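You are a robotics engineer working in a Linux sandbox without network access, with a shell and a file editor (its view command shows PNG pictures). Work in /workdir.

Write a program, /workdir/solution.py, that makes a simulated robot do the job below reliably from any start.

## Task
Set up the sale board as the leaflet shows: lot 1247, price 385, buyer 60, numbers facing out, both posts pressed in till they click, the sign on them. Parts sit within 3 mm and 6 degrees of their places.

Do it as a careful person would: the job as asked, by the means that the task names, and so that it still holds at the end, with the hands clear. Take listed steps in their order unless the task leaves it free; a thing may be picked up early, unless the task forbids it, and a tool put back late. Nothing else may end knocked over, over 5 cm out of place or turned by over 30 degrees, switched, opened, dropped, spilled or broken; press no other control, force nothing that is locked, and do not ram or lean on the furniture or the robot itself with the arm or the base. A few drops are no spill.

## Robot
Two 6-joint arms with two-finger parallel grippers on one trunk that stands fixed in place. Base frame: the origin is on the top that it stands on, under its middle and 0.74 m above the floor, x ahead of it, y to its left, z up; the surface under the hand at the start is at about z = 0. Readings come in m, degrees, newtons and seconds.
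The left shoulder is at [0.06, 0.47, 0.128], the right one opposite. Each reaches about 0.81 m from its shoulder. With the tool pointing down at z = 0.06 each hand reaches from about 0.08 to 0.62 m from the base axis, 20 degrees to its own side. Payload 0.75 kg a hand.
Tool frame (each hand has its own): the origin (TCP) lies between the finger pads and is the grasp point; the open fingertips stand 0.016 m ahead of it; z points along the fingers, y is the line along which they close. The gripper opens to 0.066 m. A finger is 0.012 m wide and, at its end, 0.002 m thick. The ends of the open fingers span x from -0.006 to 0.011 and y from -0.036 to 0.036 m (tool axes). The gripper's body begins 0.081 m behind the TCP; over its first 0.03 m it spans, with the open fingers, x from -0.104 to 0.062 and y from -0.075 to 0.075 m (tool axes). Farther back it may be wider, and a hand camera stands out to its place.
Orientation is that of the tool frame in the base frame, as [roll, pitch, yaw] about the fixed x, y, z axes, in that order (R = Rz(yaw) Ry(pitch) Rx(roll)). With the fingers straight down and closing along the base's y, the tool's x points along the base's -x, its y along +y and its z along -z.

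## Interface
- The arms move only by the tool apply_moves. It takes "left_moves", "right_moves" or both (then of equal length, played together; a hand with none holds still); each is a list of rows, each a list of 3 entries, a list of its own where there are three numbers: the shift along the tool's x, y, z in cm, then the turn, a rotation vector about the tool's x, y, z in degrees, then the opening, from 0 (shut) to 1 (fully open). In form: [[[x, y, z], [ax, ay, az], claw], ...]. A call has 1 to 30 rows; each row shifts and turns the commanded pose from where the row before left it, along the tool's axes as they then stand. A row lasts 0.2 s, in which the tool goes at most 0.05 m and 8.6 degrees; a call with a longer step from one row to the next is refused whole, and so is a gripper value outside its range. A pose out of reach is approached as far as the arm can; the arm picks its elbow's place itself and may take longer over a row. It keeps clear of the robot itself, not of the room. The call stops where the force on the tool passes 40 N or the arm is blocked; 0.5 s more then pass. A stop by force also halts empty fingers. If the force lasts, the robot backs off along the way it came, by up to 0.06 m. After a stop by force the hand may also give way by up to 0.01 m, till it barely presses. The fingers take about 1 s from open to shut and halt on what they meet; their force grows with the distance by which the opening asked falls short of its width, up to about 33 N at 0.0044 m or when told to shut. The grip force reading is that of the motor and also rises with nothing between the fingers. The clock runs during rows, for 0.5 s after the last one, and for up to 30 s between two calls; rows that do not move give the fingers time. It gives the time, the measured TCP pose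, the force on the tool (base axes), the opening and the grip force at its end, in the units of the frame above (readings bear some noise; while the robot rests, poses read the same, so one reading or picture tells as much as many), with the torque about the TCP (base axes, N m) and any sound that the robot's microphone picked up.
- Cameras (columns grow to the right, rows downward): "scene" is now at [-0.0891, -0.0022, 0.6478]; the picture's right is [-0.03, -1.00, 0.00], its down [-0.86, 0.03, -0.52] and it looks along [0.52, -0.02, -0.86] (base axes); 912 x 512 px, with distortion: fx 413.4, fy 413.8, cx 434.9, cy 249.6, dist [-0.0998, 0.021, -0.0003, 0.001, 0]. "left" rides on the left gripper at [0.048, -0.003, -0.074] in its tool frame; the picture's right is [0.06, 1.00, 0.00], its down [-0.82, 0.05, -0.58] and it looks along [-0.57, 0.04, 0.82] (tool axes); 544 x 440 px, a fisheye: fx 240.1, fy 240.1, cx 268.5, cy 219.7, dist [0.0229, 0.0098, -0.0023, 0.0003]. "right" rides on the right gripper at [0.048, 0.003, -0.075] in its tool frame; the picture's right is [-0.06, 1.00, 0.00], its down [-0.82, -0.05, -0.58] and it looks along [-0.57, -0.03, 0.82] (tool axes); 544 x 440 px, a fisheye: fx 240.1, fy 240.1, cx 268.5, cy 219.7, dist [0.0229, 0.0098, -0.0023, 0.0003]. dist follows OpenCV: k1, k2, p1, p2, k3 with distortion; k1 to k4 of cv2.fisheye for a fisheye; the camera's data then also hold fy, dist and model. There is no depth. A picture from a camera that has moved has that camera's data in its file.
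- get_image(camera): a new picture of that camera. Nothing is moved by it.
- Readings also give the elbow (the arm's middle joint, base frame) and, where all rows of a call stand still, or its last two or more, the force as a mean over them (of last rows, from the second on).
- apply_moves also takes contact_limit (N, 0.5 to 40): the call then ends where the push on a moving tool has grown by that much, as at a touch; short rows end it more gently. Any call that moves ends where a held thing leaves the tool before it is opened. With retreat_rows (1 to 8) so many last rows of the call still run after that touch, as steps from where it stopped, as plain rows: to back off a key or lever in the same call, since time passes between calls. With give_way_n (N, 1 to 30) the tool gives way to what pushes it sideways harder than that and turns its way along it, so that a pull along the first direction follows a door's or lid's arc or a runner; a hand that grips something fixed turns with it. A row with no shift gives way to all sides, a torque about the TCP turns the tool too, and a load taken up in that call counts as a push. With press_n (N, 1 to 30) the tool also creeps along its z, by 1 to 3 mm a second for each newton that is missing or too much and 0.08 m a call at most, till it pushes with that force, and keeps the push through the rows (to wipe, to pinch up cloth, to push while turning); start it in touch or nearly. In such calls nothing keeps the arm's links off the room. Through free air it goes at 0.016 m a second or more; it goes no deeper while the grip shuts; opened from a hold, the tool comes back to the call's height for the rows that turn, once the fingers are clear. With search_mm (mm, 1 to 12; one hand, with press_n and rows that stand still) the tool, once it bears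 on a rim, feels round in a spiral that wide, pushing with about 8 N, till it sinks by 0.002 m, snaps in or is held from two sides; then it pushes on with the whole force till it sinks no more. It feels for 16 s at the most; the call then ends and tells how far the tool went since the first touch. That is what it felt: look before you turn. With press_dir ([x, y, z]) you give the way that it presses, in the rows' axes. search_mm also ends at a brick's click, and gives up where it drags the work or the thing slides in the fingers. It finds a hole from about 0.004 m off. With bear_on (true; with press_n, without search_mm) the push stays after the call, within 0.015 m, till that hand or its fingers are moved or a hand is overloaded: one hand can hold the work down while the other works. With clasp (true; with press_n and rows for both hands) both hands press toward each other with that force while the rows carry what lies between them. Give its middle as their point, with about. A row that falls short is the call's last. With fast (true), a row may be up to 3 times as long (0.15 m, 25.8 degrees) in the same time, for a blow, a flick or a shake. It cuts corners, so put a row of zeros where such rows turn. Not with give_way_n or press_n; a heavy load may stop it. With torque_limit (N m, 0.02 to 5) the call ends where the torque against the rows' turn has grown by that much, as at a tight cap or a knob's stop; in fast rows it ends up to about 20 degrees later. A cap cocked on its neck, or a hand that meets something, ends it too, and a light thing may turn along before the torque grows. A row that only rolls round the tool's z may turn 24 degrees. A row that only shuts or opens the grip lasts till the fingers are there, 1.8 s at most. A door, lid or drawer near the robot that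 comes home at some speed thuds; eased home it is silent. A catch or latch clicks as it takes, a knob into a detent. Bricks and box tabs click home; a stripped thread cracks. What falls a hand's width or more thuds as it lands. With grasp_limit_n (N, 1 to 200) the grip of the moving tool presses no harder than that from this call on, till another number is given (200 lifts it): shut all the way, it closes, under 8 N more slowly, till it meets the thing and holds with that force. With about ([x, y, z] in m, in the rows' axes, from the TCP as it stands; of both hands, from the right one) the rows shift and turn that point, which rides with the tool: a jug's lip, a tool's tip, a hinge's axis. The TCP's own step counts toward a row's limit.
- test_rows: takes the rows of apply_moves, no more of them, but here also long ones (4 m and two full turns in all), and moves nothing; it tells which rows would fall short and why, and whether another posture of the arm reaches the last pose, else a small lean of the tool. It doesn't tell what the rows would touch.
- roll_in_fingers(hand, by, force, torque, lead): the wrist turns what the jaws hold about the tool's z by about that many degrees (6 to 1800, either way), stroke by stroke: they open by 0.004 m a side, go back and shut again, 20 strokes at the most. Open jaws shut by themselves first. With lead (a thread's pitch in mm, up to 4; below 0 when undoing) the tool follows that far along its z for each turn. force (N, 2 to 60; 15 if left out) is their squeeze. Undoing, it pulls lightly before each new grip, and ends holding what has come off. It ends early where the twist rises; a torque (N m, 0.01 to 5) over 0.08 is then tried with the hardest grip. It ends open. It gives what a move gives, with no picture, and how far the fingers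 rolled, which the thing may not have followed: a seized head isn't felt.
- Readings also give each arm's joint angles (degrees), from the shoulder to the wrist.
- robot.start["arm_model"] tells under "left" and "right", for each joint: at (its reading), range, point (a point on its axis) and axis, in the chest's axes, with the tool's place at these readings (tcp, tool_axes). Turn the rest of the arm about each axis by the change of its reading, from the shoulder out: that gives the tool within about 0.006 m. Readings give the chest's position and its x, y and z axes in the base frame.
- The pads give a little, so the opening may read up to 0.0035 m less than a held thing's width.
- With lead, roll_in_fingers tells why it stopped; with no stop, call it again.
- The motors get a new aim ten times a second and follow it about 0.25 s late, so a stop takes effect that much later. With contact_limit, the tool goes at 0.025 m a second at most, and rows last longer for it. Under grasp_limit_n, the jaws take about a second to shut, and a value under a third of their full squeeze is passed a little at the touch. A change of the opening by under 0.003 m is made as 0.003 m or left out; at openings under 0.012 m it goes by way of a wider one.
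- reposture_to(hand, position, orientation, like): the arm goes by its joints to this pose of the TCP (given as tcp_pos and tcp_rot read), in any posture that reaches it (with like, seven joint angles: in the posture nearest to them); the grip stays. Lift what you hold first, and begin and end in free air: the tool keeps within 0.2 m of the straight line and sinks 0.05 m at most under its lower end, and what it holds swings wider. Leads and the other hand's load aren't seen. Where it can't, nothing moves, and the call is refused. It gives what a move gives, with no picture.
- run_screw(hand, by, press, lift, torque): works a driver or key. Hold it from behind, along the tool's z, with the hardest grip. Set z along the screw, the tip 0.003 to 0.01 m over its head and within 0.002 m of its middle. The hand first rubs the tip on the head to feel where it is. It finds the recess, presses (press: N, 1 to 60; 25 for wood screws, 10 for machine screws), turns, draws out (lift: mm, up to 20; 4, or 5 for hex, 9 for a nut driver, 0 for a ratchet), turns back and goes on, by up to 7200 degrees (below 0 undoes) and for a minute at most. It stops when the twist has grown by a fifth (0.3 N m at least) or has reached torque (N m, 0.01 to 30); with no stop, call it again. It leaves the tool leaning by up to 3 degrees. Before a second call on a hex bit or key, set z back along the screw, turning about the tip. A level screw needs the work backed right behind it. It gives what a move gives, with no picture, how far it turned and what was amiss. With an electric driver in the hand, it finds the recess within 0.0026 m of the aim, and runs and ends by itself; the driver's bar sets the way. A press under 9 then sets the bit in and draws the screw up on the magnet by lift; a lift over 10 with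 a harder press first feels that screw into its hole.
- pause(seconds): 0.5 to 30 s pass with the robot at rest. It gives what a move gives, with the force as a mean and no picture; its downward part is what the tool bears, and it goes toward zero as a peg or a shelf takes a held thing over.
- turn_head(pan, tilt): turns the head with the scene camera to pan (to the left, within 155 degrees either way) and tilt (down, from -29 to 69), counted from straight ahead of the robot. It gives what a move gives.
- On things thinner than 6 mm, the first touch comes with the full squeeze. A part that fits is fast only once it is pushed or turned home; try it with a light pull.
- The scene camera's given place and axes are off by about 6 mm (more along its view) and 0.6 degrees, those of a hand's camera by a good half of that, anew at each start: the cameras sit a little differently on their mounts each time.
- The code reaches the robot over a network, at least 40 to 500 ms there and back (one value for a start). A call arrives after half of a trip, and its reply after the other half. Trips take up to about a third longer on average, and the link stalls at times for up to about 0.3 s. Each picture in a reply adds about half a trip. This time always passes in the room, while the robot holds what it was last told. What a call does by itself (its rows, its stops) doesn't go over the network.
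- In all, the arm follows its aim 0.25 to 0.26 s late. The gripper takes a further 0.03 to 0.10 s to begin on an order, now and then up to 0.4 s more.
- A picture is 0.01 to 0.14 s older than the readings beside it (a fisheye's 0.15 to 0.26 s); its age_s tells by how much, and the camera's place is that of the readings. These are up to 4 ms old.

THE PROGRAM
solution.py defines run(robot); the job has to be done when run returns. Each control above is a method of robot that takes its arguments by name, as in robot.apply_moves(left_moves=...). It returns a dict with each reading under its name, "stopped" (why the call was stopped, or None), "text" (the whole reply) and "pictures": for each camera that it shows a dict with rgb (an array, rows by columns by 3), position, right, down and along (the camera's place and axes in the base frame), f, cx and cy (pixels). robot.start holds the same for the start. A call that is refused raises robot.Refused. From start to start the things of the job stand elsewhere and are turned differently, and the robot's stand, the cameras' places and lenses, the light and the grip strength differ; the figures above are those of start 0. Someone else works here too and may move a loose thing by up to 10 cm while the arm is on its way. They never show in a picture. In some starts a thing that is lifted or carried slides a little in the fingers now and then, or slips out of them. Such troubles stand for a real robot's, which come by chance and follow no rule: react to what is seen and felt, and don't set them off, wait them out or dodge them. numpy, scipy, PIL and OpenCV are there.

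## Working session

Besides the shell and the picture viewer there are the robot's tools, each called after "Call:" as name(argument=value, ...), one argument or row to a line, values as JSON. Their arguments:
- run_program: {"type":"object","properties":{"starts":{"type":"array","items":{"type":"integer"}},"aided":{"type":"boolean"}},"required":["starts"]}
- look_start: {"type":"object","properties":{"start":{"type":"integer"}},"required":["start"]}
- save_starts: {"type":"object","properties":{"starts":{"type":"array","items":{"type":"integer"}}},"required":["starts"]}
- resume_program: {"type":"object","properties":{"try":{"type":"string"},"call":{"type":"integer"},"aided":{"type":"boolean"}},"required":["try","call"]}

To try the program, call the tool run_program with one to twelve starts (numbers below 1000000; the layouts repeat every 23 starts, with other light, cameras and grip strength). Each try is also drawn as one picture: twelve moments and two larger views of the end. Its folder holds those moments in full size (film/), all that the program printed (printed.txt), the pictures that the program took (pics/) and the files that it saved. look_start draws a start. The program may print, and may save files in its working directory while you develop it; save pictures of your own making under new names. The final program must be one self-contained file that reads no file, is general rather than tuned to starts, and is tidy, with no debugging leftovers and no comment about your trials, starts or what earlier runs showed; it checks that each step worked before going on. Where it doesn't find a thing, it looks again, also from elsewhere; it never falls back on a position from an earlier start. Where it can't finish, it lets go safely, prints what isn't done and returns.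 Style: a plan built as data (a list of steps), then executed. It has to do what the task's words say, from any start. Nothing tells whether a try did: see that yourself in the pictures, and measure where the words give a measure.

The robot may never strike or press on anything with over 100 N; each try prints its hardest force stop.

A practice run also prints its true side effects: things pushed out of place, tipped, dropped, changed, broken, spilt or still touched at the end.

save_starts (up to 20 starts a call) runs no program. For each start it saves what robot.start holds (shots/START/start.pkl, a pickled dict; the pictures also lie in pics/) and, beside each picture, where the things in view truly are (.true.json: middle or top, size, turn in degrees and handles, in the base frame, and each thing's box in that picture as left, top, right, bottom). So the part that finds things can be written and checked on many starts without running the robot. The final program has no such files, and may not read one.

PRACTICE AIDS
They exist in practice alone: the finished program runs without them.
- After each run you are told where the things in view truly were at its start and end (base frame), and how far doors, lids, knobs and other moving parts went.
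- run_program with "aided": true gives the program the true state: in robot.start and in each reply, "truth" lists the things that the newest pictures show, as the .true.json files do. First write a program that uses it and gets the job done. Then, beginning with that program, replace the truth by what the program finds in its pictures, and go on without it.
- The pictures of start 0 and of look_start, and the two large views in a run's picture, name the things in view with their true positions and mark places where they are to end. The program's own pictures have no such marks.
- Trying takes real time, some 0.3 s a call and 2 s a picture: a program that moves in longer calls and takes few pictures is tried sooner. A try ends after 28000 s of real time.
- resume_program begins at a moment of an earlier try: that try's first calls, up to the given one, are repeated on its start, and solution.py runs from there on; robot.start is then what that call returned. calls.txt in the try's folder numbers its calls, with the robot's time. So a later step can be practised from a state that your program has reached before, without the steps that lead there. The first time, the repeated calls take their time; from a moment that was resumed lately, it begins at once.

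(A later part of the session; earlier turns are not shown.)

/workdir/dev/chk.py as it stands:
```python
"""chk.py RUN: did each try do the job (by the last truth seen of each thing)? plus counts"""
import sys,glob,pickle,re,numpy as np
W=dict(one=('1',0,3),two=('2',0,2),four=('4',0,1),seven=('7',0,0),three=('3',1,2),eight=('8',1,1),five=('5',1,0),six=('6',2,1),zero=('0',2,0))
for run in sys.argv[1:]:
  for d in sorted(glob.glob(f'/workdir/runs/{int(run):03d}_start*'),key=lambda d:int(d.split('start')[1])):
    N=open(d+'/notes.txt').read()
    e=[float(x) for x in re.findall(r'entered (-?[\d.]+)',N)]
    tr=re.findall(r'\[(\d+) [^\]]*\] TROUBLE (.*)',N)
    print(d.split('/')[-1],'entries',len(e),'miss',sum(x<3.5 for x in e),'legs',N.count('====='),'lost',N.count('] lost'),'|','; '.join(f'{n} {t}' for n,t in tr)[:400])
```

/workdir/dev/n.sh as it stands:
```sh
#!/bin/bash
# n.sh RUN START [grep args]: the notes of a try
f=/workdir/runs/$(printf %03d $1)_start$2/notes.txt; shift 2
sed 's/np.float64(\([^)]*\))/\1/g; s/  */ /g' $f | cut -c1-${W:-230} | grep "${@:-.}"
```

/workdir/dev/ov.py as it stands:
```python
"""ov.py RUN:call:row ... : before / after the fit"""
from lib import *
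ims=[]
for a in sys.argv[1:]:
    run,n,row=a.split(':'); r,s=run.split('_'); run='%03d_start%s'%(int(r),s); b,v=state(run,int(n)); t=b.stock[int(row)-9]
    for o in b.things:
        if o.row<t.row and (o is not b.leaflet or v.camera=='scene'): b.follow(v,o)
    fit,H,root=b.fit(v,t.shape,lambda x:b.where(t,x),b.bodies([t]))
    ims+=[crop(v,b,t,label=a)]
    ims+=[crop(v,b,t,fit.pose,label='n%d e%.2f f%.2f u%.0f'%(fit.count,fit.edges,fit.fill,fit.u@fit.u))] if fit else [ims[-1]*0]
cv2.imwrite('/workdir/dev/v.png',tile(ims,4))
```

Call:
run_program(
  starts=[230,231,232,233,234,235,236,237,238,239,240,241],
  aided=true,
)

```text
start 230: the program ran to its end; ended at 873 s after 445 calls; force stops 0; side effects: none; picture: runs/026_start230/film.png
truly, at the start (base frame, m): stepped board middle [0.318, -0.094, 0.066], turned -90.0 degrees; figure three block middle [0.132, -0.076, 0.028], turned 142.0 degrees; figure one block middle [0.024, 0.105, 0.028], turned -144.0 degrees; figure zero block middle [0.242, 0.221, 0.028], turned 148.0 degrees; figure seven block middle [0.555, 0.131, 0.028], turned -82.0 degrees; figure five block middle [0.134, 0.121, 0.028], turned 92.0 degrees; figure four block middle [0.503, -0.132, 0.028], turned 8.0 degrees; figure six block middle [0.222, -0.466, 0.028], turned 2.0 degrees; figure eight block middle [0.173, -0.315, 0.028], turned 134.0 degrees; figure two block middle [0.355, -0.308, 0.028], turned 17.0 degrees; red sign middle [0.365, 0.381, 0.025], turned 151.0 degrees; brass post middle [0.443, -0.434, 0.052], turned -106.0 degrees; brass post middle [0.427, -0.487, 0.052], turned -106.0 degrees; figure nine block middle [0.305, 0.223, 0.028], turned -87.0 degrees; post holder middle [0.435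, -0.461, 0.012], turned -106.0 degrees; leaflet middle [0.605, -0.391, 0.133], turned -87.0 degrees
truly, at the end (base frame, m): stepped board middle [0.318, -0.094, 0.066], turned -90.0 degrees; figure three block middle [0.293, -0.12, 0.074], turned -90.0 degrees; figure one block middle [0.349, -0.07, 0.112], turned -90.0 degrees; figure zero block middle [0.239, -0.216, 0.036], turned -90.0 degrees; figure seven block middle [0.35, -0.215, 0.112], turned -90.0 degrees; figure five block middle [0.294, -0.216, 0.074], turned -90.0 degrees; figure four block middle [0.351, -0.167, 0.112], turned -90.0 degrees; figure six block middle [0.239, -0.168, 0.036], turned -90.0 degrees; figure eight block middle [0.294, -0.168, 0.074], turned -89.0 degrees; figure two block middle [0.35, -0.119, 0.112], turned -89.0 degrees; red sign middle [0.401, -0.093, 0.173], turned -90.0 degrees; brass post middle [0.403, -0.213, 0.121], turned 91.0 degrees; brass post middle [0.401, 0.027, 0.121], turned -165.0 degrees; dome nut middle [0.135, 0.585, 0.011], turned -56.0 degrees; post holder middle [0.435, -0.461, 0.012], turned -106.0 degrees; middle cheek middle [0.265, 0.658, 0.014], turned -90.0 degrees
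The sale board is set up.
calls 446 pictures 141 t 872.6 cpu 66

start 231: the program ran to its end; ended at 634 s after 373 calls; force stops 0; side effects: none; picture: runs/026_start231/film.png
truly, at the start (base frame, m): stepped board middle [0.321, -0.013, 0.066], turned -90.0 degrees; figure three block middle [0.253, 0.274, 0.028], turned -29.0 degrees; figure one block middle [0.152, 0.142, 0.028], turned -42.0 degrees; figure zero block middle [0.277, 0.356, 0.028], turned 20.0 degrees; figure seven block middle [0.1, 0.001, 0.028], turned -78.0 degrees; figure five block middle [0.12, 0.28, 0.028], turned -157.0 degrees; figure four block middle [0.144, -0.303, 0.028], turned -159.0 degrees; figure six block middle [0.261, -0.457, 0.028], turned 152.0 degrees; figure eight block middle [0.154, -0.055, 0.028], turned -24.0 degrees; figure two block middle [0.284, -0.255, 0.028], turned 22.0 degrees; red sign middle [0.549, 0.183, 0.025], turned 105.0 degrees; brass post middle [0.394, -0.236, 0.052], turned -108.0 degrees; brass post middle [0.376, -0.289, 0.052], turned -108.0 degrees; post holder middle [0.385, -0.262, 0.012], turned -108.0 degrees; leaflet middle [0.579, -0.371, 0.133], turned -102.0 degrees; figure nine block middle [0.305, 0.273, 0.028], turned -87.0 degrees
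truly, at the end (base frame, m): stepped board middle [0.321, -0.013, 0.066], turned -90.0 degrees; figure three block middle [0.297, -0.038, 0.074], turned -90.0 degrees; figure one block middle [0.353, 0.01, 0.112], turned -90.0 degrees; figure zero block middle [0.24, -0.133, 0.036], turned -90.0 degrees; figure seven block middle [0.352, -0.134, 0.112], turned -90.0 degrees; figure five block middle [0.296, -0.134, 0.074], turned -91.0 degrees; figure four block middle [0.352, -0.086, 0.112], turned -90.0 degrees; figure six block middle [0.24, -0.085, 0.036], turned -90.0 degrees; figure eight block middle [0.296, -0.086, 0.074], turned -90.0 degrees; figure two block middle [0.352, -0.038, 0.112], turned -90.0 degrees; red sign middle [0.404, -0.012, 0.173], turned 90.0 degrees; brass post middle [0.406, 0.107, 0.121], turned 165.0 degrees; brass post middle [0.405, -0.133, 0.121], turned 90.0 degrees; figure nine block middle [0.305, 0.273, 0.028], turned -87.0 degrees; dome nut middle [0.135, 0.635, 0.011], turned -56.0 degrees; middle cheek middle [0.265, 0.708, 0.014], turned -90.0 degrees
The sale board is set up.
calls 374 pictures 120 t 634.0 cpu 55

start 232: the program ran to its end; ended at 809 s after 450 calls; force stops 0; side effects: none; picture: runs/026_start232/film.png
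truly, at the start (base frame, m): stepped board middle [0.351, 0.047, 0.066], turned -177.0 degrees; figure three block middle [0.206, 0.258, 0.028], turned -168.0 degrees; figure one block middle [0.147, 0.03, 0.028], turned 139.0 degrees; figure zero block middle [0.125, 0.144, 0.028], turned -9.0 degrees; figure seven block middle [0.354, 0.429, 0.028], turned 132.0 degrees; figure five block middle [0.034, 0.157, 0.028], turned 38.0 degrees; figure four block middle [0.155, -0.113, 0.028], turned 17.0 degrees; figure six block middle [0.09, -0.127, 0.028], turned 13.0 degrees; figure eight block middle [0.131, -0.051, 0.028], turned -48.0 degrees; figure two block middle [0.36, -0.186, 0.028], turned -55.0 degrees; red sign middle [0.45, 0.319, 0.025], turned 107.0 degrees; brass post middle [0.232, -0.237, 0.052], turned -52.0 degrees; brass post middle [0.267, -0.281, 0.052], turned -52.0 degrees; post holder middle [0.249, -0.259, 0.012], turned -52.0 degrees; leaflet middle [0.546, -0.296, 0.133], turned -89.0 degrees; figure nine block middle [0.255, 0.323, 0.028], turned -87.0 degrees
truly, at the end (base frame, m): stepped board middle [0.245, 0.102, 0.066], turned -161.0 degrees; figure three block middle [0.214, 0.117, 0.074], turned -161.0 degrees; figure one block middle [0.277, 0.08, 0.112], turned -161.0 degrees; figure zero block middle [0.104, 0.138, 0.036], turned -161.0 degrees; figure seven block middle [0.142, 0.033, 0.112], turned -161.0 degrees; figure five block middle [0.122, 0.085, 0.074], turned -161.0 degrees; figure four block middle [0.188, 0.048, 0.112], turned -161.0 degrees; figure six block middle [0.149, 0.154, 0.036], turned -161.0 degrees; figure eight block middle [0.168, 0.101, 0.074], turned -160.0 degrees; figure two block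 middle [0.233, 0.064, 0.112], turned -161.0 degrees; red sign middle [0.272, 0.023, 0.173], turned 19.0 degrees; brass post middle [0.159, -0.016, 0.121], turned -176.0 degrees; brass post middle [0.386, 0.062, 0.121], turned -101.0 degrees; figure nine block middle [0.255, 0.323, 0.028], turned -87.0 degrees; post holder middle [0.249, -0.259, 0.012], turned -52.0 degrees; dome nut middle [0.085, 0.685, 0.011], turned -56.0 degrees
The sale board is set up.
calls 451 pictures 146 t 809.2 cpu 77

start 233: the program ran to its end; ended at 771 s after 405 calls; force stops 0; side effects: none; picture: runs/026_start233/film.png
truly, at the start (base frame, m): stepped board middle [0.39, -0.041, 0.066], turned 93.0 degrees; figure three block middle [0.228, 0.394, 0.028], turned 130.0 degrees; figure one block middle [0.139, 0.083, 0.028], turned 103.0 degrees; figure zero block middle [0.487, 0.327, 0.028], turned -52.0 degrees; figure seven block middle [0.189, 0.038, 0.028], turned 142.0 degrees; figure five block middle [0.487, 0.273, 0.028], turned -16.0 degrees; figure four block middle [0.099, 0.057, 0.028], turned -84.0 degrees; figure six block middle [0.419, -0.418, 0.028], turned -171.0 degrees; figure eight block middle [0.128, -0.202, 0.028], turned -67.0 degrees; figure two block middle [0.196, -0.226, 0.028], turned -45.0 degrees; red sign middle [0.398, 0.162, 0.025], turned -1.0 degrees; brass post middle [0.249, -0.335, 0.052], turned -55.0 degrees; brass post middle [0.281, -0.38, 0.052], turned -55.0 degrees; figure nine block middle [0.305, 0.273, 0.028], turned -87.0 degrees; post holder middle [0.265, -0.358, 0.012], turned -55.0 degrees; leaflet middle [0.622, -0.402, 0.133], turned -92.0 degrees
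truly, at the end (base frame, m): stepped board middle [0.39, -0.041, 0.066], turned 93.0 degrees; figure three block middle [0.412, -0.014, 0.074], turned 93.0 degrees; figure one block middle [0.359, -0.066, 0.112], turned 93.0 degrees; figure zero block middle [0.464, 0.084, 0.036], turned 93.0 degrees; figure seven block middle [0.352, 0.079, 0.112], turned 92.0 degrees; figure five block middle [0.409, 0.082, 0.074], turned 93.0 degrees; figure four block middle [0.354, 0.031, 0.112], turned 92.0 degrees; figure six block middle [0.466, 0.036, 0.036], turned 93.0 degrees; figure eight block middle [0.41, 0.033, 0.074], turned 93.0 degrees; figure two block middle [0.356, -0.018, 0.112], turned 93.0 degrees; red sign middle [0.305, -0.044, 0.173], turned 93.0 degrees; brass post middle [0.311, -0.164, 0.121], turned 92.0 degrees; brass post middle [0.3, 0.075, 0.121], turned -117.0 degrees; post holder middle [0.264, -0.358, 0.012], turned -55.0 degrees; figure nine block middle [0.305, 0.273, 0.028], turned -87.0 degrees; dome nut middle [0.135, 0.635, 0.011], turned -56.0 degrees
The sale board is set up.
calls 406 pictures 133 t 770.5 cpu 59

start 234: the program ran to its end; ended at 1034 s after 576 calls; force stops 0; side effects: none; picture: runs/026_start234/film.png
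truly, at the start (base frame, m): stepped board middle [0.537, -0.017, 0.066], turned 0.0 degrees; figure three block middle [0.153, 0.048, 0.028], turned -105.0 degrees; figure one block middle [0.289, 0.166, 0.028], turned -73.0 degrees; figure zero block middle [0.273, 0.438, 0.028], turned 102.0 degrees; figure seven block middle [0.267, 0.008, 0.028], turned 81.0 degrees; figure five block middle [0.309, 0.079, 0.028], turned -9.0 degrees; figure four block middle [0.45, -0.22, 0.028], turned -96.0 degrees; figure six block middle [0.366, -0.438, 0.028], turned 174.0 degrees; figure eight block middle [0.273, -0.165, 0.028], turned -2.0 degrees; figure two block middle [0.23, -0.228, 0.028], turned 102.0 degrees; red sign middle [0.545, 0.266, 0.025], turned -103.0 degrees; brass post middle [0.364, -0.227, 0.052], turned -88.0 degrees; brass post middle [0.365, -0.283, 0.052], turned -88.0 degrees; figure nine block middle [0.305, 0.273, 0.028], turned -87.0 degrees; post holder middle [0.365, -0.255, 0.012], turned -88.0 degrees; leaflet middle [0.612, -0.387, 0.133], turned -90.0 degrees
truly, at the end (base frame, m): stepped board middle [0.31, -0.009, 0.066], turned -32.0 degrees; figure three block middle [0.318, -0.043, 0.074], turned -32.0 degrees; figure one block middle [0.307, 0.03, 0.112], turned -32.0 degrees; figure zero block middle [0.369, -0.141, 0.036], turned -33.0 degrees; figure seven block middle [0.429, -0.046, 0.112], turned -33.0 degrees; figure five block middle [0.399, -0.094, 0.074], turned -32.0 degrees; figure four block middle [0.389, -0.02, 0.112], turned -32.0 degrees; figure six block middle [0.329, -0.115, 0.036], turned -32.0 degrees; figure eight block middle [0.358, -0.069, 0.074], turned -32.0 degrees; figure two block middle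 [0.347, 0.005, 0.112], turned -32.0 degrees; red sign middle [0.355, 0.063, 0.173], turned -32.0 degrees; brass post middle [0.254, 0.126, 0.121], turned 163.0 degrees; brass post middle [0.456, -0.002, 0.121], turned -137.0 degrees; figure nine block middle [0.305, 0.273, 0.028], turned -87.0 degrees; dome nut middle [0.135, 0.635, 0.011], turned -56.0 degrees; middle cheek middle [0.265, 0.709, 0.014], turned -90.0 degrees
The sale board is set up.
calls 577 pictures 185 t 1034.1 cpu 100

start 235: the program ran to its end; ended at 1055 s after 507 calls; force stops 0; side effects: none; picture: runs/026_start235/film.png
truly, at the start (base frame, m): stepped board middle [0.442, 0.035, 0.066], turned -168.0 degrees; figure three block middle [0.092, 0.04, 0.028], turned 59.0 degrees; figure one block middle [0.171, 0.061, 0.028], turned -102.0 degrees; figure zero block middle [0.165, 0.229, 0.028], turned -152.0 degrees; figure seven block middle [0.227, 0.488, 0.028], turned 167.0 degrees; figure five block middle [0.195, 0.392, 0.028], turned 152.0 degrees; figure four block middle [0.297, -0.183, 0.028], turned 88.0 degrees; figure six block middle [0.198, 0.12, 0.028], turned -30.0 degrees; figure eight block middle [0.145, -0.017, 0.028], turned -107.0 degrees; figure two block middle [0.233, -0.085, 0.028], turned 88.0 degrees; red sign middle [0.44, 0.306, 0.025], turned 58.0 degrees; brass post middle [0.198, -0.287, 0.052], turned -128.0 degrees; brass post middle [0.164, -0.332, 0.052], turned -128.0 degrees; post holder middle [0.181, -0.31, 0.012], turned -128.0 degrees; leaflet middle [0.542, -0.332, 0.133], turned -87.0 degrees; figure nine block middle [0.255, 0.323, 0.028], turned -87.0 degrees
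truly, at the end (base frame, m): stepped board middle [0.404, 0.12, 0.066], turned -129.0 degrees; figure three block middle [0.369, 0.116, 0.074], turned -128.0 degrees; figure one block middle [0.443, 0.117, 0.112], turned -129.0 degrees; figure zero block middle [0.265, 0.076, 0.036], turned -129.0 degrees; figure seven block middle [0.353, 0.006, 0.112], turned -129.0 degrees; figure five block middle [0.31, 0.041, 0.074], turned -129.0 degrees; figure four block middle [0.383, 0.043, 0.112], turned -129.0 degrees; figure six block middle [0.296, 0.113, 0.036], turned -129.0 degrees; figure eight block middle [0.34, 0.079, 0.074], turned -129.0 degrees; figure two block middle [0.413, 0.081, 0.112], turned -129.0 degrees; red sign middle [0.468, 0.067, 0.173], turned 51.0 degrees; brass post middle [0.545, 0.16, 0.121], turned -129.0 degrees; brass post middle [0.393, -0.026, 0.121], turned -145.0 degrees; figure nine block middle [0.255, 0.323, 0.028], turned -87.0 degrees; post holder middle [0.18, -0.311, 0.012], turned -128.0 degrees; leaflet middle [0.542, -0.332, 0.133], turned -87.0 degrees
At the 1 of the lot: the board has moved.
The sale board is set up.
calls 508 pictures 164 t 1054.0 cpu 84

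start 236: the program ran to its end; ended at 808 s after 376 calls; force stops 0; side effects: none; picture: runs/026_start236/film.png
truly, at the start (base frame, m): stepped board middle [0.281, -0.036, 0.066], turned 31.0 degrees; figure three block middle [0.3, 0.207, 0.028], turned 179.0 degrees; figure one block middle [0.126, 0.204, 0.028], turned 38.0 degrees; figure zero block middle [0.215, 0.239, 0.028], turned 103.0 degrees; figure seven block middle [0.545, 0.13, 0.028], turned 41.0 degrees; figure five block middle [0.16, 0.36, 0.028], turned -53.0 degrees; figure four block middle [0.203, -0.253, 0.028], turned 1.0 degrees; figure six block middle [0.335, -0.26, 0.028], turned -42.0 degrees; figure eight block middle [0.274, -0.274, 0.028], turned -109.0 degrees; figure two block middle [0.413, -0.247, 0.028], turned -104.0 degrees; red sign middle [0.373, 0.284, 0.025], turned 100.0 degrees; brass post middle [0.318, -0.348, 0.052], turned -94.0 degrees; brass post middle [0.314, -0.404, 0.052], turned -94.0 degrees; post holder middle [0.316, -0.376, 0.012], turned -94.0 degrees; figure nine block middle [0.305, 0.273, 0.028], turned -87.0 degrees; leaflet middle [0.594, -0.376, 0.133], turned -85.0 degrees
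truly, at the end (base frame, m): stepped board middle [0.281, -0.036, 0.066], turned 31.0 degrees; figure three block middle [0.315, -0.043, 0.074], turned 32.0 degrees; figure one block middle [0.245, -0.021, 0.112], turned 31.0 degrees; figure zero block middle [0.426, -0.043, 0.036], turned 31.0 degrees; figure seven block middle [0.367, 0.054, 0.112], turned 31.0 degrees; figure five block middle [0.397, 0.006, 0.074], turned 31.0 degrees; figure four block middle [0.326, 0.028, 0.112], turned 31.0 degrees; figure six block middle [0.385, -0.067, 0.036], turned 31.0 degrees; figure eight block middle [0.355, -0.02, 0.074], turned 31.0 degrees; figure two block middle [0.285, 0.003, 0.112], turned 31.0 degrees; red sign middle [0.236, 0.036, 0.173], turned -149.0 degrees; brass post middle [0.135, -0.027, 0.121], turned 1.0 degrees; brass post middle [0.34, 0.098, 0.121], turned 134.0 degrees; post holder middle [0.316, -0.376, 0.012], turned -94.0 degrees; figure nine block middle [0.305, 0.273, 0.028], turned -87.0 degrees; dome nut middle [0.135, 0.635, 0.011], turned -56.0 degrees
The sale board is set up.
calls 377 pictures 129 t 807.2 cpu 65

start 237: the program ran to its end; ended at 687 s after 354 calls; force stops 0; side effects: none; picture: runs/026_start237/film.png
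truly, at the start (base frame, m): stepped board middle [0.296, -0.058, 0.066], turned -90.0 degrees; figure three block middle [0.371, 0.335, 0.028], turned -42.0 degrees; figure one block middle [0.141, 0.26, 0.028], turned 124.0 degrees; figure zero block middle [0.272, 0.18, 0.028], turned -73.0 degrees; figure seven block middle [0.484, -0.08, 0.028], turned 142.0 degrees; figure five block middle [0.254, 0.381, 0.028], turned 144.0 degrees; figure four block middle [0.156, -0.097, 0.028], turned 74.0 degrees; figure six block middle [0.167, -0.302, 0.028], turned 19.0 degrees; figure eight block middle [0.278, -0.255, 0.028], turned 60.0 degrees; figure two block middle [0.31, -0.484, 0.028], turned -115.0 degrees; red sign middle [0.523, 0.233, 0.025], turned -66.0 degrees; brass post middle [0.377, -0.383, 0.052], turned -88.0 degrees; brass post middle [0.379, -0.439, 0.052], turned -88.0 degrees; post holder middle [0.378, -0.411, 0.012], turned -88.0 degrees; leaflet middle [0.577, -0.384, 0.133], turned -91.0 degrees; figure nine block middle [0.305, 0.273, 0.028], turned -87.0 degrees
truly, at the end (base frame, m): stepped board middle [0.296, -0.058, 0.066], turned -90.0 degrees; figure three block middle [0.271, -0.083, 0.074], turned -90.0 degrees; figure one block middle [0.327, -0.035, 0.112], turned -90.0 degrees; figure zero block middle [0.217, -0.179, 0.036], turned -89.0 degrees; figure seven block middle [0.329, -0.179, 0.112], turned -90.0 degrees; figure five block middle [0.273, -0.18, 0.074], turned -90.0 degrees; figure four block middle [0.328, -0.131, 0.112], turned -90.0 degrees; figure six block middle [0.216, -0.132, 0.036], turned -90.0 degrees; figure eight block middle [0.272, -0.131, 0.074], turned -89.0 degrees; figure two block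 middle [0.327, -0.084, 0.112], turned -90.0 degrees; red sign middle [0.379, -0.057, 0.173], turned -90.0 degrees; brass post middle [0.379, 0.062, 0.121], turned 32.0 degrees; brass post middle [0.381, -0.178, 0.121], turned -75.0 degrees; post holder middle [0.376, -0.411, 0.012], turned -89.0 degrees; figure nine block middle [0.305, 0.273, 0.028], turned -87.0 degrees; dome nut middle [0.135, 0.635, 0.011], turned -56.0 degrees
At the sign: the board does not show where it should.
The sale board is set up.
calls 355 pictures 121 t 686.9 cpu 56

start 238: the program ran to its end; ended at 705 s after 387 calls; force stops 1, the hardest at 40 N; side effects: none; picture: runs/026_start238/film.png
truly, at the start (base frame, m): stepped board middle [0.263, 0.064, 0.066], turned -90.0 degrees; figure three block middle [0.122, -0.017, 0.028], turned 130.0 degrees; figure one block middle [0.1, 0.191, 0.028], turned 37.0 degrees; figure zero block middle [0.327, 0.314, 0.028], turned -174.0 degrees; figure seven block middle [0.203, 0.351, 0.028], turned 179.0 degrees; figure five block middle [0.31, 0.259, 0.028], turned 53.0 degrees; figure four block middle [0.251, -0.147, 0.028], turned 113.0 degrees; figure six block middle [0.342, -0.135, 0.028], turned -143.0 degrees; figure eight block middle [0.129, -0.27, 0.028], turned 144.0 degrees; figure two block middle [0.197, -0.13, 0.028], turned 15.0 degrees; red sign middle [0.447, 0.404, 0.025], turned -4.0 degrees; brass post middle [0.206, -0.308, 0.052], turned -90.0 degrees; brass post middle [0.206, -0.364, 0.052], turned -90.0 degrees; leaflet middle [0.556, -0.297, 0.133], turned -92.0 degrees; post holder middle [0.206, -0.336, 0.012], turned -90.0 degrees; figure nine block middle [0.255, 0.323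, 0.028], turned -87.0 degrees
truly, at the end (base frame, m): stepped board middle [0.263, 0.064, 0.066], turned -90.0 degrees; figure three block middle [0.239, 0.038, 0.074], turned -90.0 degrees; figure one block middle [0.294, 0.088, 0.112], turned -90.0 degrees; figure zero block middle [0.182, -0.056, 0.036], turned -90.0 degrees; figure seven block middle [0.295, -0.057, 0.112], turned -90.0 degrees; figure five block middle [0.238, -0.056, 0.074], turned -90.0 degrees; figure four block middle [0.294, -0.01, 0.112], turned -90.0 degrees; figure six block middle [0.182, -0.009, 0.036], turned -90.0 degrees; figure eight block middle [0.239, -0.009, 0.074], turned -90.0 degrees; figure two block middle [0.295, 0.04, 0.112], turned -90.0 degrees; red sign middle [0.346, 0.065, 0.173], turned 90.0 degrees; brass post middle [0.347, 0.184, 0.121], turned 136.0 degrees; brass post middle [0.347, -0.056, 0.121], turned 135.0 degrees; figure nine block middle [0.255, 0.323, 0.028], turned -87.0 degrees; post holder middle [0.206, -0.336, 0.012], turned -90.0 degrees; dome nut middle [0.085, 0.685, 0.011], turned -56.0 degrees
The sale board is set up.
calls 388 pictures 126 t 705.1 cpu 69

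start 239: the program ran to its end; ended at 1003 s after 492 calls; force stops 0; side effects: none; picture: runs/026_start239/film.png
truly, at the start (base frame, m): stepped board middle [0.447, 0.007, 0.066], turned -2.0 degrees; figure three block middle [0.219, 0.082, 0.028], turned -72.0 degrees; figure one block middle [0.124, 0.133, 0.028], turned -3.0 degrees; figure zero block middle [0.139, 0.252, 0.028], turned -30.0 degrees; figure seven block middle [0.132, 0.047, 0.028], turned -170.0 degrees; figure five block middle [0.191, 0.333, 0.028], turned 90.0 degrees; figure four block middle [0.329, -0.148, 0.028], turned 138.0 degrees; figure six block middle [0.409, -0.374, 0.028], turned 159.0 degrees; figure eight block middle [0.012, -0.254, 0.028], turned -106.0 degrees; figure two block middle [0.1, -0.018, 0.028], turned -47.0 degrees; red sign middle [0.436, 0.282, 0.025], turned -117.0 degrees; brass post middle [0.369, -0.215, 0.052], turned -111.0 degrees; brass post middle [0.349, -0.268, 0.052], turned -111.0 degrees; figure nine block middle [0.305, 0.273, 0.028], turned -87.0 degrees; post holder middle [0.359, -0.241, 0.012], turned -111.0 degrees; leaflet middle [0.606, -0.35, 0.133], turned -91.0 degrees
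truly, at the end (base frame, m): stepped board middle [0.315, 0.022, 0.066], turned 2.0 degrees; figure three block middle [0.34, -0.002, 0.074], turned 2.0 degrees; figure one block middle [0.29, 0.053, 0.112], turned 3.0 degrees; figure zero block middle [0.438, -0.054, 0.036], turned 2.0 degrees; figure seven block middle [0.434, 0.059, 0.112], turned 2.0 degrees; figure five block middle [0.436, 0.002, 0.074], turned 2.0 degrees; figure four block middle [0.386, 0.057, 0.112], turned 2.0 degrees; figure six block middle [0.39, -0.056, 0.036], turned 2.0 degrees; figure eight block middle [0.388, 0.0, 0.074], turned 2.0 degrees; figure two block middle [0.338, 0.054, 0.112], turned 2.0 degrees; red sign middle [0.312, 0.106, 0.173], turned 2.0 degrees; brass post middle [0.191, 0.101, 0.121], turned -50.0 degrees; brass post middle [0.431, 0.11, 0.121], turned 48.0 degrees; figure nine block middle [0.305, 0.273, 0.028], turned -87.0 degrees; dome nut middle [0.135, 0.635, 0.011], turned -56.0 degrees; middle cheek middle [0.265, 0.709, 0.014], turned -90.0 degrees
The sale board is set up.
calls 493 pictures 164 t 1002.3 cpu 98

start 240: the program ran to its end; ended at 916 s after 411 calls; force stops 0; side effects: none; picture: runs/026_start240/film.png
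truly, at the start (base frame, m): stepped board middle [0.315, -0.014, 0.066], turned 35.0 degrees; figure three block middle [0.213, 0.288, 0.028], turned -56.0 degrees; figure one block middle [0.389, 0.463, 0.028], turned -51.0 degrees; figure zero block middle [0.397, 0.269, 0.028], turned -22.0 degrees; figure seven block middle [0.258, 0.503, 0.028], turned -108.0 degrees; figure five block middle [0.137, 0.208, 0.028], turned 112.0 degrees; figure four block middle [0.131, -0.226, 0.028], turned 105.0 degrees; figure six block middle [0.217, -0.308, 0.028], turned -75.0 degrees; figure eight block middle [0.243, -0.238, 0.028], turned -114.0 degrees; figure two block middle [0.39, -0.23, 0.028], turned -168.0 degrees; red sign middle [0.507, 0.312, 0.025], turned 67.0 degrees; brass post middle [0.4, -0.298, 0.052], turned -51.0 degrees; brass post middle [0.436, -0.341, 0.052], turned -51.0 degrees; post holder middle [0.418, -0.319, 0.012], turned -51.0 degrees; figure nine block middle [0.305, 0.323, 0.028], turned -87.0 degrees; leaflet middle [0.619, -0.347, 0.133], turned -90.0 degrees
truly, at the end (base frame, m): stepped board middle [0.315, -0.014, 0.066], turned 35.0 degrees; figure three block middle [0.349, -0.019, 0.074], turned 35.0 degrees; figure one block middle [0.278, -0.002, 0.112], turned 36.0 degrees; figure zero block middle [0.46, -0.011, 0.036], turned 35.0 degrees; figure seven block middle [0.396, 0.081, 0.112], turned 35.0 degrees; figure five block middle [0.428, 0.035, 0.074], turned 35.0 degrees; figure four block middle [0.356, 0.053, 0.112], turned 35.0 degrees; figure six block middle [0.421, -0.039, 0.036], turned 35.0 degrees; figure eight block middle [0.389, 0.008, 0.074], turned 35.0 degrees; figure two block middle [0.317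, 0.025, 0.112], turned 35.0 degrees; red sign middle [0.267, 0.055, 0.173], turned -145.0 degrees; brass post middle [0.169, -0.015, 0.121], turned -160.0 degrees; brass post middle [0.365, 0.123, 0.121], turned 108.0 degrees; figure nine block middle [0.305, 0.323, 0.028], turned -87.0 degrees; post holder middle [0.418, -0.319, 0.012], turned -51.0 degrees; dome nut middle [0.135, 0.685, 0.011], turned -56.0 degrees
The sale board is set up.
calls 412 pictures 130 t 915.3 cpu 72

start 241: the program ran to its end; ended at 670 s after 385 calls; force stops 0; side effects: none; picture: runs/026_start241/film.png
truly, at the start (base frame, m): stepped board middle [0.318, -0.069, 0.066], turned 87.0 degrees; figure three block middle [0.155, -0.16, 0.028], turned -170.0 degrees; figure one block middle [0.525, 0.153, 0.028], turned 8.0 degrees; figure zero block middle [0.136, 0.202, 0.028], turned 100.0 degrees; figure seven block middle [0.129, -0.065, 0.028], turned -63.0 degrees; figure five block middle [0.151, 0.051, 0.028], turned -50.0 degrees; figure four block middle [0.389, -0.297, 0.028], turned 169.0 degrees; figure six block middle [0.287, -0.402, 0.028], turned -158.0 degrees; figure eight block middle [0.205, -0.416, 0.028], turned 98.0 degrees; figure two block middle [0.316, -0.301, 0.028], turned -106.0 degrees; red sign middle [0.31, 0.287, 0.025], turned -91.0 degrees; brass post middle [0.234, -0.273, 0.052], turned -77.0 degrees; brass post middle [0.246, -0.328, 0.052], turned -77.0 degrees; outer cheek middle [0.312, 0.653, 0.015], turned -90.0 degrees; plate rest middle [0.265, 0.655, 0.006], turned -90.0 degrees; middle cheek middle [0.215, 0.658, 0.014], turned -90.0 degrees
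truly, at the end (base frame, m): stepped board middle [0.318, -0.069, 0.066], turned 87.0 degrees; figure three block middle [0.343, -0.046, 0.074], turned 87.0 degrees; figure one block middle [0.285, -0.091, 0.112], turned 87.0 degrees; figure zero block middle [0.405, 0.047, 0.036], turned 87.0 degrees; figure seven block middle [0.292, 0.052, 0.112], turned 87.0 degrees; figure five block middle [0.348, 0.051, 0.074], turned 87.0 degrees; figure four block middle [0.29, 0.005, 0.112], turned 87.0 degrees; figure six block middle [0.401, -0.002, 0.036], turned 87.0 degrees; figure eight block middle [0.345, 0.001, 0.074], turned 87.0 degrees; figure two block middle [0.287, -0.043, 0.112], turned 87.0 degrees; red sign middle [0.235, -0.065, 0.173], turned -93.0 degrees; brass post middle [0.228, -0.185, 0.121], turned 140.0 degrees; brass post middle [0.241, 0.055, 0.121], turned -93.0 degrees; post holder middle [0.239, -0.301, 0.012], turned -77.0 degrees; middle cheek middle [0.215, 0.658, 0.014], turned -90.0 degrees; outer cheek middle [0.312, 0.653, 0.015], turned -90.0 degrees
The sale board is set up.
calls 386 pictures 126 t 669.3 cpu 62
```

```bash
cd /workdir/dev; python chk.py 26; OMP_NUM_THREADS=1 python t_bk.py '026_start*'; ./n.sh 26 238 -B6 -A6 "stopped"; ./n.sh 26 237 -B5 -A5 TROUBLE
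```

```text
026_start230 entries 16 miss 4 legs 17 lost 0 | 
026_start231 entries 18 miss 6 legs 15 lost 0 | 
026_start232 entries 15 miss 3 legs 20 lost 0 | 
026_start233 entries 17 miss 5 legs 17 lost 0 | 
026_start234 entries 18 miss 6 legs 25 lost 1 | 
026_start235 entries 15 miss 3 legs 22 lost 1 | 14 the board has moved
026_start236 entries 14 miss 0 legs 18 lost 0 | 
026_start237 entries 12 miss 0 legs 17 lost 1 | 335 the board does not show where it should
026_start238 entries 12 miss 0 legs 18 lost 0 | 
026_start239 entries 14 miss 1 legs 25 lost 0 | 
026_start240 entries 13 miss 1 legs 18 lost 0 | 
026_start241 entries 13 miss 1 legs 16 lost 0 | 
block [(94, 108), (10, 14), (1, 4), (1, 3), (2, 2), (0, 0)] first e [ 1  1  3  9 12  5 12 11 16 10 12 11] second fails 7
post [(20, 26), (6, 7), (3, 3), (0, 0), (0, 0), (0, 0)] first e [0 0 3 2 0 1 5 4 4 2 2 2] second fails 1
sign [(11, 12), (1, 1), (0, 0), (0, 0), (0, 0), (0, 0)] first e [0 0 1 0 0 1 3 1 0 0 1 1] second fails 0
[340 t=643.9] home 0 [ 3.21 -4.35 2.28] 5.55
[342 t=645.3] home 1 [ 1.66 -1.44 -2.88] 2.49
[342 t=645.3] home 0 [ 1.48 -1.47 -49.88] 15.15
[344 t=647.2] home 1 [-0.69 -0.17 -1.34] 0.83
[345 t=648.4] shut post 7.0 for 8.0
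[346 t=650.2] pressed 12 [ 1.07 -1.54 5.72] [ 6. 9. 17.]
[347 t=652.2] apply_moves {'stopped': 'stopped in row 6 (right hand): the force on the tool passed its limit at 40 N (the readings are from after the stop); the commanded pose is now the measured one', 'heard': 'snap'}
[347 t=652.2] pressed 20 [-0.04 -0.25 -0.11] [-6. -7. 0.]
[353 t=661.5] ===== the sign
[353 t=661.5] plan 0.4 [(0, 'l', 51, 0.0), (1, 'l', 51, 0.4)]
[355 t=665.6] home 0 [3.5 0.85 3.43] 3.85
[357 t=666.8] home 1 [0.51 1.19 1.84] 1.45
[357 t=666.8] home 0 [ 0.33 1.32 -45.16] 13.62
[323 t=634.6] shut sign 17.6 for 18.0
[324 t=636.6] plan 1.6 [(0, 'l', 96, 1.0), (1, 'l', 96, 1.6)]
[328 t=642.2] home 0 [ 1.67 -0.21 5.51] 3.47
[329 t=642.2] home 0 [ 1.61 0.64 -6.33] 3.25
[334 t=648.4] lost board 9
[335 t=650.8] TROUBLE the board does not show where it should
[337 t=655.8] miss scene sign 11 0.3 [(68, 0.07, 0.46, 3), (73, 0.98, 0.52, 8)]
[337 t=655.8] found scene board 9 [ 0.29 -0.06 0. ] [0. 0. 1.] 0.96 0.92
[337 t=655.8] ===== the sign
[337 t=655.8] plan 5.1 [(0, 'l', 96, 0.0), (1, 'l', 96, 5.1)]
[337 t=655.8] plan 5.1 [(0, 'l', 96, 0.0), (1, 'l', 96, 5.1)]
```

```bash
cd /workdir/dev; ./n.sh 26 237 "" | awk -F'[][ ]' '$2>=326 && $2<=356'; OMP_NUM_THREADS=1 python ov.py 26_237:334:9 26_237:335:9 && echo ok
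```

```text
[328 t=642.2] home 0 [ 1.67 -0.21 5.51] 3.47
[329 t=642.2] home 0 [ 1.61 0.64 -6.33] 3.25
[334 t=648.4] lost board 9
[335 t=650.8] TROUBLE the board does not show where it should
[337 t=655.8] miss scene sign 11 0.3 [(68, 0.07, 0.46, 3), (73, 0.98, 0.52, 8)]
[337 t=655.8] found scene board 9 [ 0.29 -0.06 0. ] [0. 0. 1.] 0.96 0.92
[337 t=655.8] ===== the sign
[337 t=655.8] plan 5.1 [(0, 'l', 96, 0.0), (1, 'l', 96, 5.1)]
[337 t=655.8] plan 5.1 [(0, 'l', 96, 0.0), (1, 'l', 96, 5.1)]
[341 t=665.2] home 0 [ 1.34 -0.22 2.99] 2.47
[342 t=665.2] home 0 [ 1.45 -4.42 -8.9 ] 6.39
[347 t=672.0] home 1 [ 0.08 0. -0.64] 0.7
[348 t=676.2] entered 7.6 [0.5 0.4]
[349 t=678.1] lowered to 0.2 3 [-3. 2. -6.]
[352 t=681.3] put sign [-0.05 0. -0.09 0.63 0.02 -0.03] (101, 1.0)Traceback (most recent call last):
  File "/workdir/dev/ov.py", line 5, in <module>
    run,n,row=a.split(':'); r,s=run.split('_'); run='%03d_start%s'%(int(r),s); b,v=state(run,int(n)); t=b.stock[int(row)-9]
                                                                                   ~~~~~^^^^^^^^^^^^
  File "/workdir/dev/lib.py", line 53, in state
    B,L=beliefs(run); d=copy.deepcopy(B[n]); b=Belief(rp.withpics(L[0][2])) if '_blank' not in globals() else copy.deepcopy(_blank)
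                                      ~^^^
KeyError: 335
```

```bash
cd /workdir/dev; cat ov.py | head -20; cat ov2.py | head -20; OMP_NUM_THREADS=1 python ov.py 26_237:334:9 26_237:329:9 && echo ok
```

```text
"""ov.py RUN:call:row ... : before / after the fit"""
from lib import *
ims=[]
for a in sys.argv[1:]:
    run,n,row=a.split(':'); r,s=run.split('_'); run='%03d_start%s'%(int(r),s); b,v=state(run,int(n)); t=b.stock[int(row)-9]
    for o in b.things:
        if o.row<t.row and (o is not b.leaflet or v.camera=='scene'): b.follow(v,o)
    fit,H,root=b.fit(v,t.shape,lambda x:b.where(t,x),b.bodies([t]))
    ims+=[crop(v,b,t,label=a)]
    ims+=[crop(v,b,t,fit.pose,label='n%d e%.2f f%.2f u%.0f'%(fit.count,fit.edges,fit.fill,fit.u@fit.u))] if fit else [ims[-1]*0]
cv2.imwrite('/workdir/dev/v.png',tile(ims,4))
"""ov2.py RUN:call:row ... : after the whole observation, the thing's and the board's marks around the thing"""
from lib import *
ims=[]
for a in sys.argv[1:]:
    run,n,row=a.split(':'); r,s=run.split('_'); run='%03d_start%s'%(int(r),s); b,v=state(run,int(n)); t=b.stock[int(row)-9]
    b.observe(v); v.eye=b.eye(v,b.x); size=520
    px=v.project(apply(b.where(t),t.shape.outline)); c=(px.min(0)+px.max(0))/2; rr=(px.max(0)-px.min(0)).max()/2+30; k=size/2/rr
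    M=np.array([[k,0,size/2-k*c[0]],[0,k,size/2-k*c[1]]]); im=cv2.warpAffine(np.clip(v.rgb[:,:,::-1],0,255).astype(np.uint8),M,(size,size),flags=cv2.INTER_CUBIC)
    for o in (t,b.board):
        m=edge_marks(v,o.shape,b.where(o),b.bodies([o]))
        if len(m.points):
            f,p=find_edges(v,m,2); good=(p>.15)&(norm(f-m.pixels)<1.3)
            for uv,g in zip(m.pixels,good): cv2.circle(im,tuple(np.round((M@[*uv,1])*16).astype(int)),20,((0,255,0) if o is t else (255,255,0)) if g else (0,0,255),-1,cv2.LINE_AA,4)
    cv2.putText(im,a,(3,13),0,.45,(255,0,255),1); ims.append(im)
    print(a,'mount',b.x[b.ARM_ROWS.get(v.camera,0)]*np.repeat([1000,1/DEG],3),'fit',t.fit and (t.fit.count,round(t.fit.edges,2)),'board',b.board.fit and (b.board.fit.count,round(b.board.fit.edges,2)), 'in hand',untwist(t.relative)[:3]/MM if t.parent in HANDS else '')
cv2.imwrite('/workdir/dev/v.png',tile(ims,min(3,len(ims))))
ok
```

View /workdir/dev/v.png

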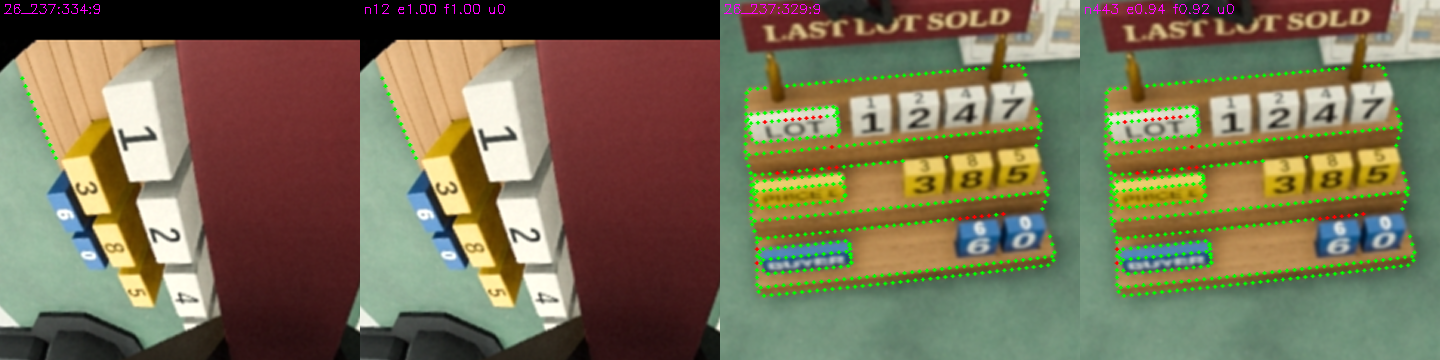

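```bash
cd /workdir; grep -l "slipped" runs/0{18,19,2}*_start*/notes.txt; for f in $(grep -l "slipped" runs/0{18,19,2}*_start*/notes.txt); do echo $f; grep -B4 -A3 "slipped" $f | cut -c1-260; done; ls -d runs/0{18,19,21,22,25,26}_start* | wc -l
```

```text
runs/018_start2/notes.txt
runs/018_start8/notes.txt
runs/021_start14/notes.txt
runs/022_start203/notes.txt
runs/018_start2/notes.txt
[498 t=992.4] home 1 [-0.53  1.1  -0.93] 1.28
[499 t=993.8] shut sign 17.5 for 18.0
[500 t=996.2] apply_moves {'stopped': 'stopped in row 6 (left hand): the held thing left the tool; the commanded pose is now the measured one'}
[500 t=996.2] lost sign 11
[500 t=996.2] TROUBLE the sign has slipped from the fingers
[503 t=1000.5] found scene sign 11 [0.45 0.34 0.  ] [0. 0. 1.] 1.0 0.97
[503 t=1000.5] ===== the sign
[503 t=1000.5] plan 25.4 [(0, 'l', 73, 2.5), (477, 'l', 73, 5.8), (477, 'r', 12, 6.2), (2, 'r', 12, 4.0)]
runs/018_start8/notes.txt
[525 t=959.3] home 1 [1.43 0.76 0.91] 1.68
[526 t=960.6] shut sign 17.8 for 18.0
[527 t=963.1] apply_moves {'stopped': 'stopped in row 6 (left hand): the held thing left the tool; the commanded pose is now the measured one'}
[527 t=963.1] lost sign 11
[527 t=963.1] TROUBLE the sign has slipped from the fingers
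[530 t=967.1] found scene sign 11 [0.45 0.41 0.  ] [0. 0. 1.] 1.0 0.49
[530 t=967.1] ===== the sign
[530 t=967.1] plan 2.9 [(0, 'l', 57, 1.3), (2, 'l', 57, 1.6)]
runs/021_start14/notes.txt
[427 t=733.0] home 1 [ 0.8  -0.14  2.32] 1.18
[428 t=734.2] shut sign 17.8 for 18.0
[429 t=736.5] apply_moves {'stopped': 'stopped in row 6 (right hand): the held thing left the tool; the commanded pose is now the measured one'}
[429 t=736.5] lost sign 11
[429 t=736.5] TROUBLE the sign has slipped from the fingers
[432 t=739.7] found right sign 11 [0.23 0.14 0.  ] [0. 0. 1.] 1.0 1.0
[435 t=749.7] ===== the sign
[435 t=749.7] plan 5.4 [(0, 'r', 43, 4.6), (2, 'r', 43, 0.7)]
runs/022_start203/notes.txt
[431 t=918.8] home 1 [-0.15  0.77  0.78] 0.85
[432 t=921.3] shut sign 17.8 for 18.0
[433 t=923.9] apply_moves {'stopped': 'stopped in row 6 (right hand): the held thing left the tool; the commanded pose is now the measured one'}
[433 t=923.9] lost sign 11
[433 t=923.9] TROUBLE the sign has slipped from the fingers
[435 t=925.5] found right sign 11 [0.24 0.07 0.  ] [0. 0. 1.] 1.0 0.98
[438 t=935.9] ===== the sign
[438 t=935.9] plan 0.5 [(0, 'r', 51, 0.3), (1, 'r', 51, 0.2)]
70
```

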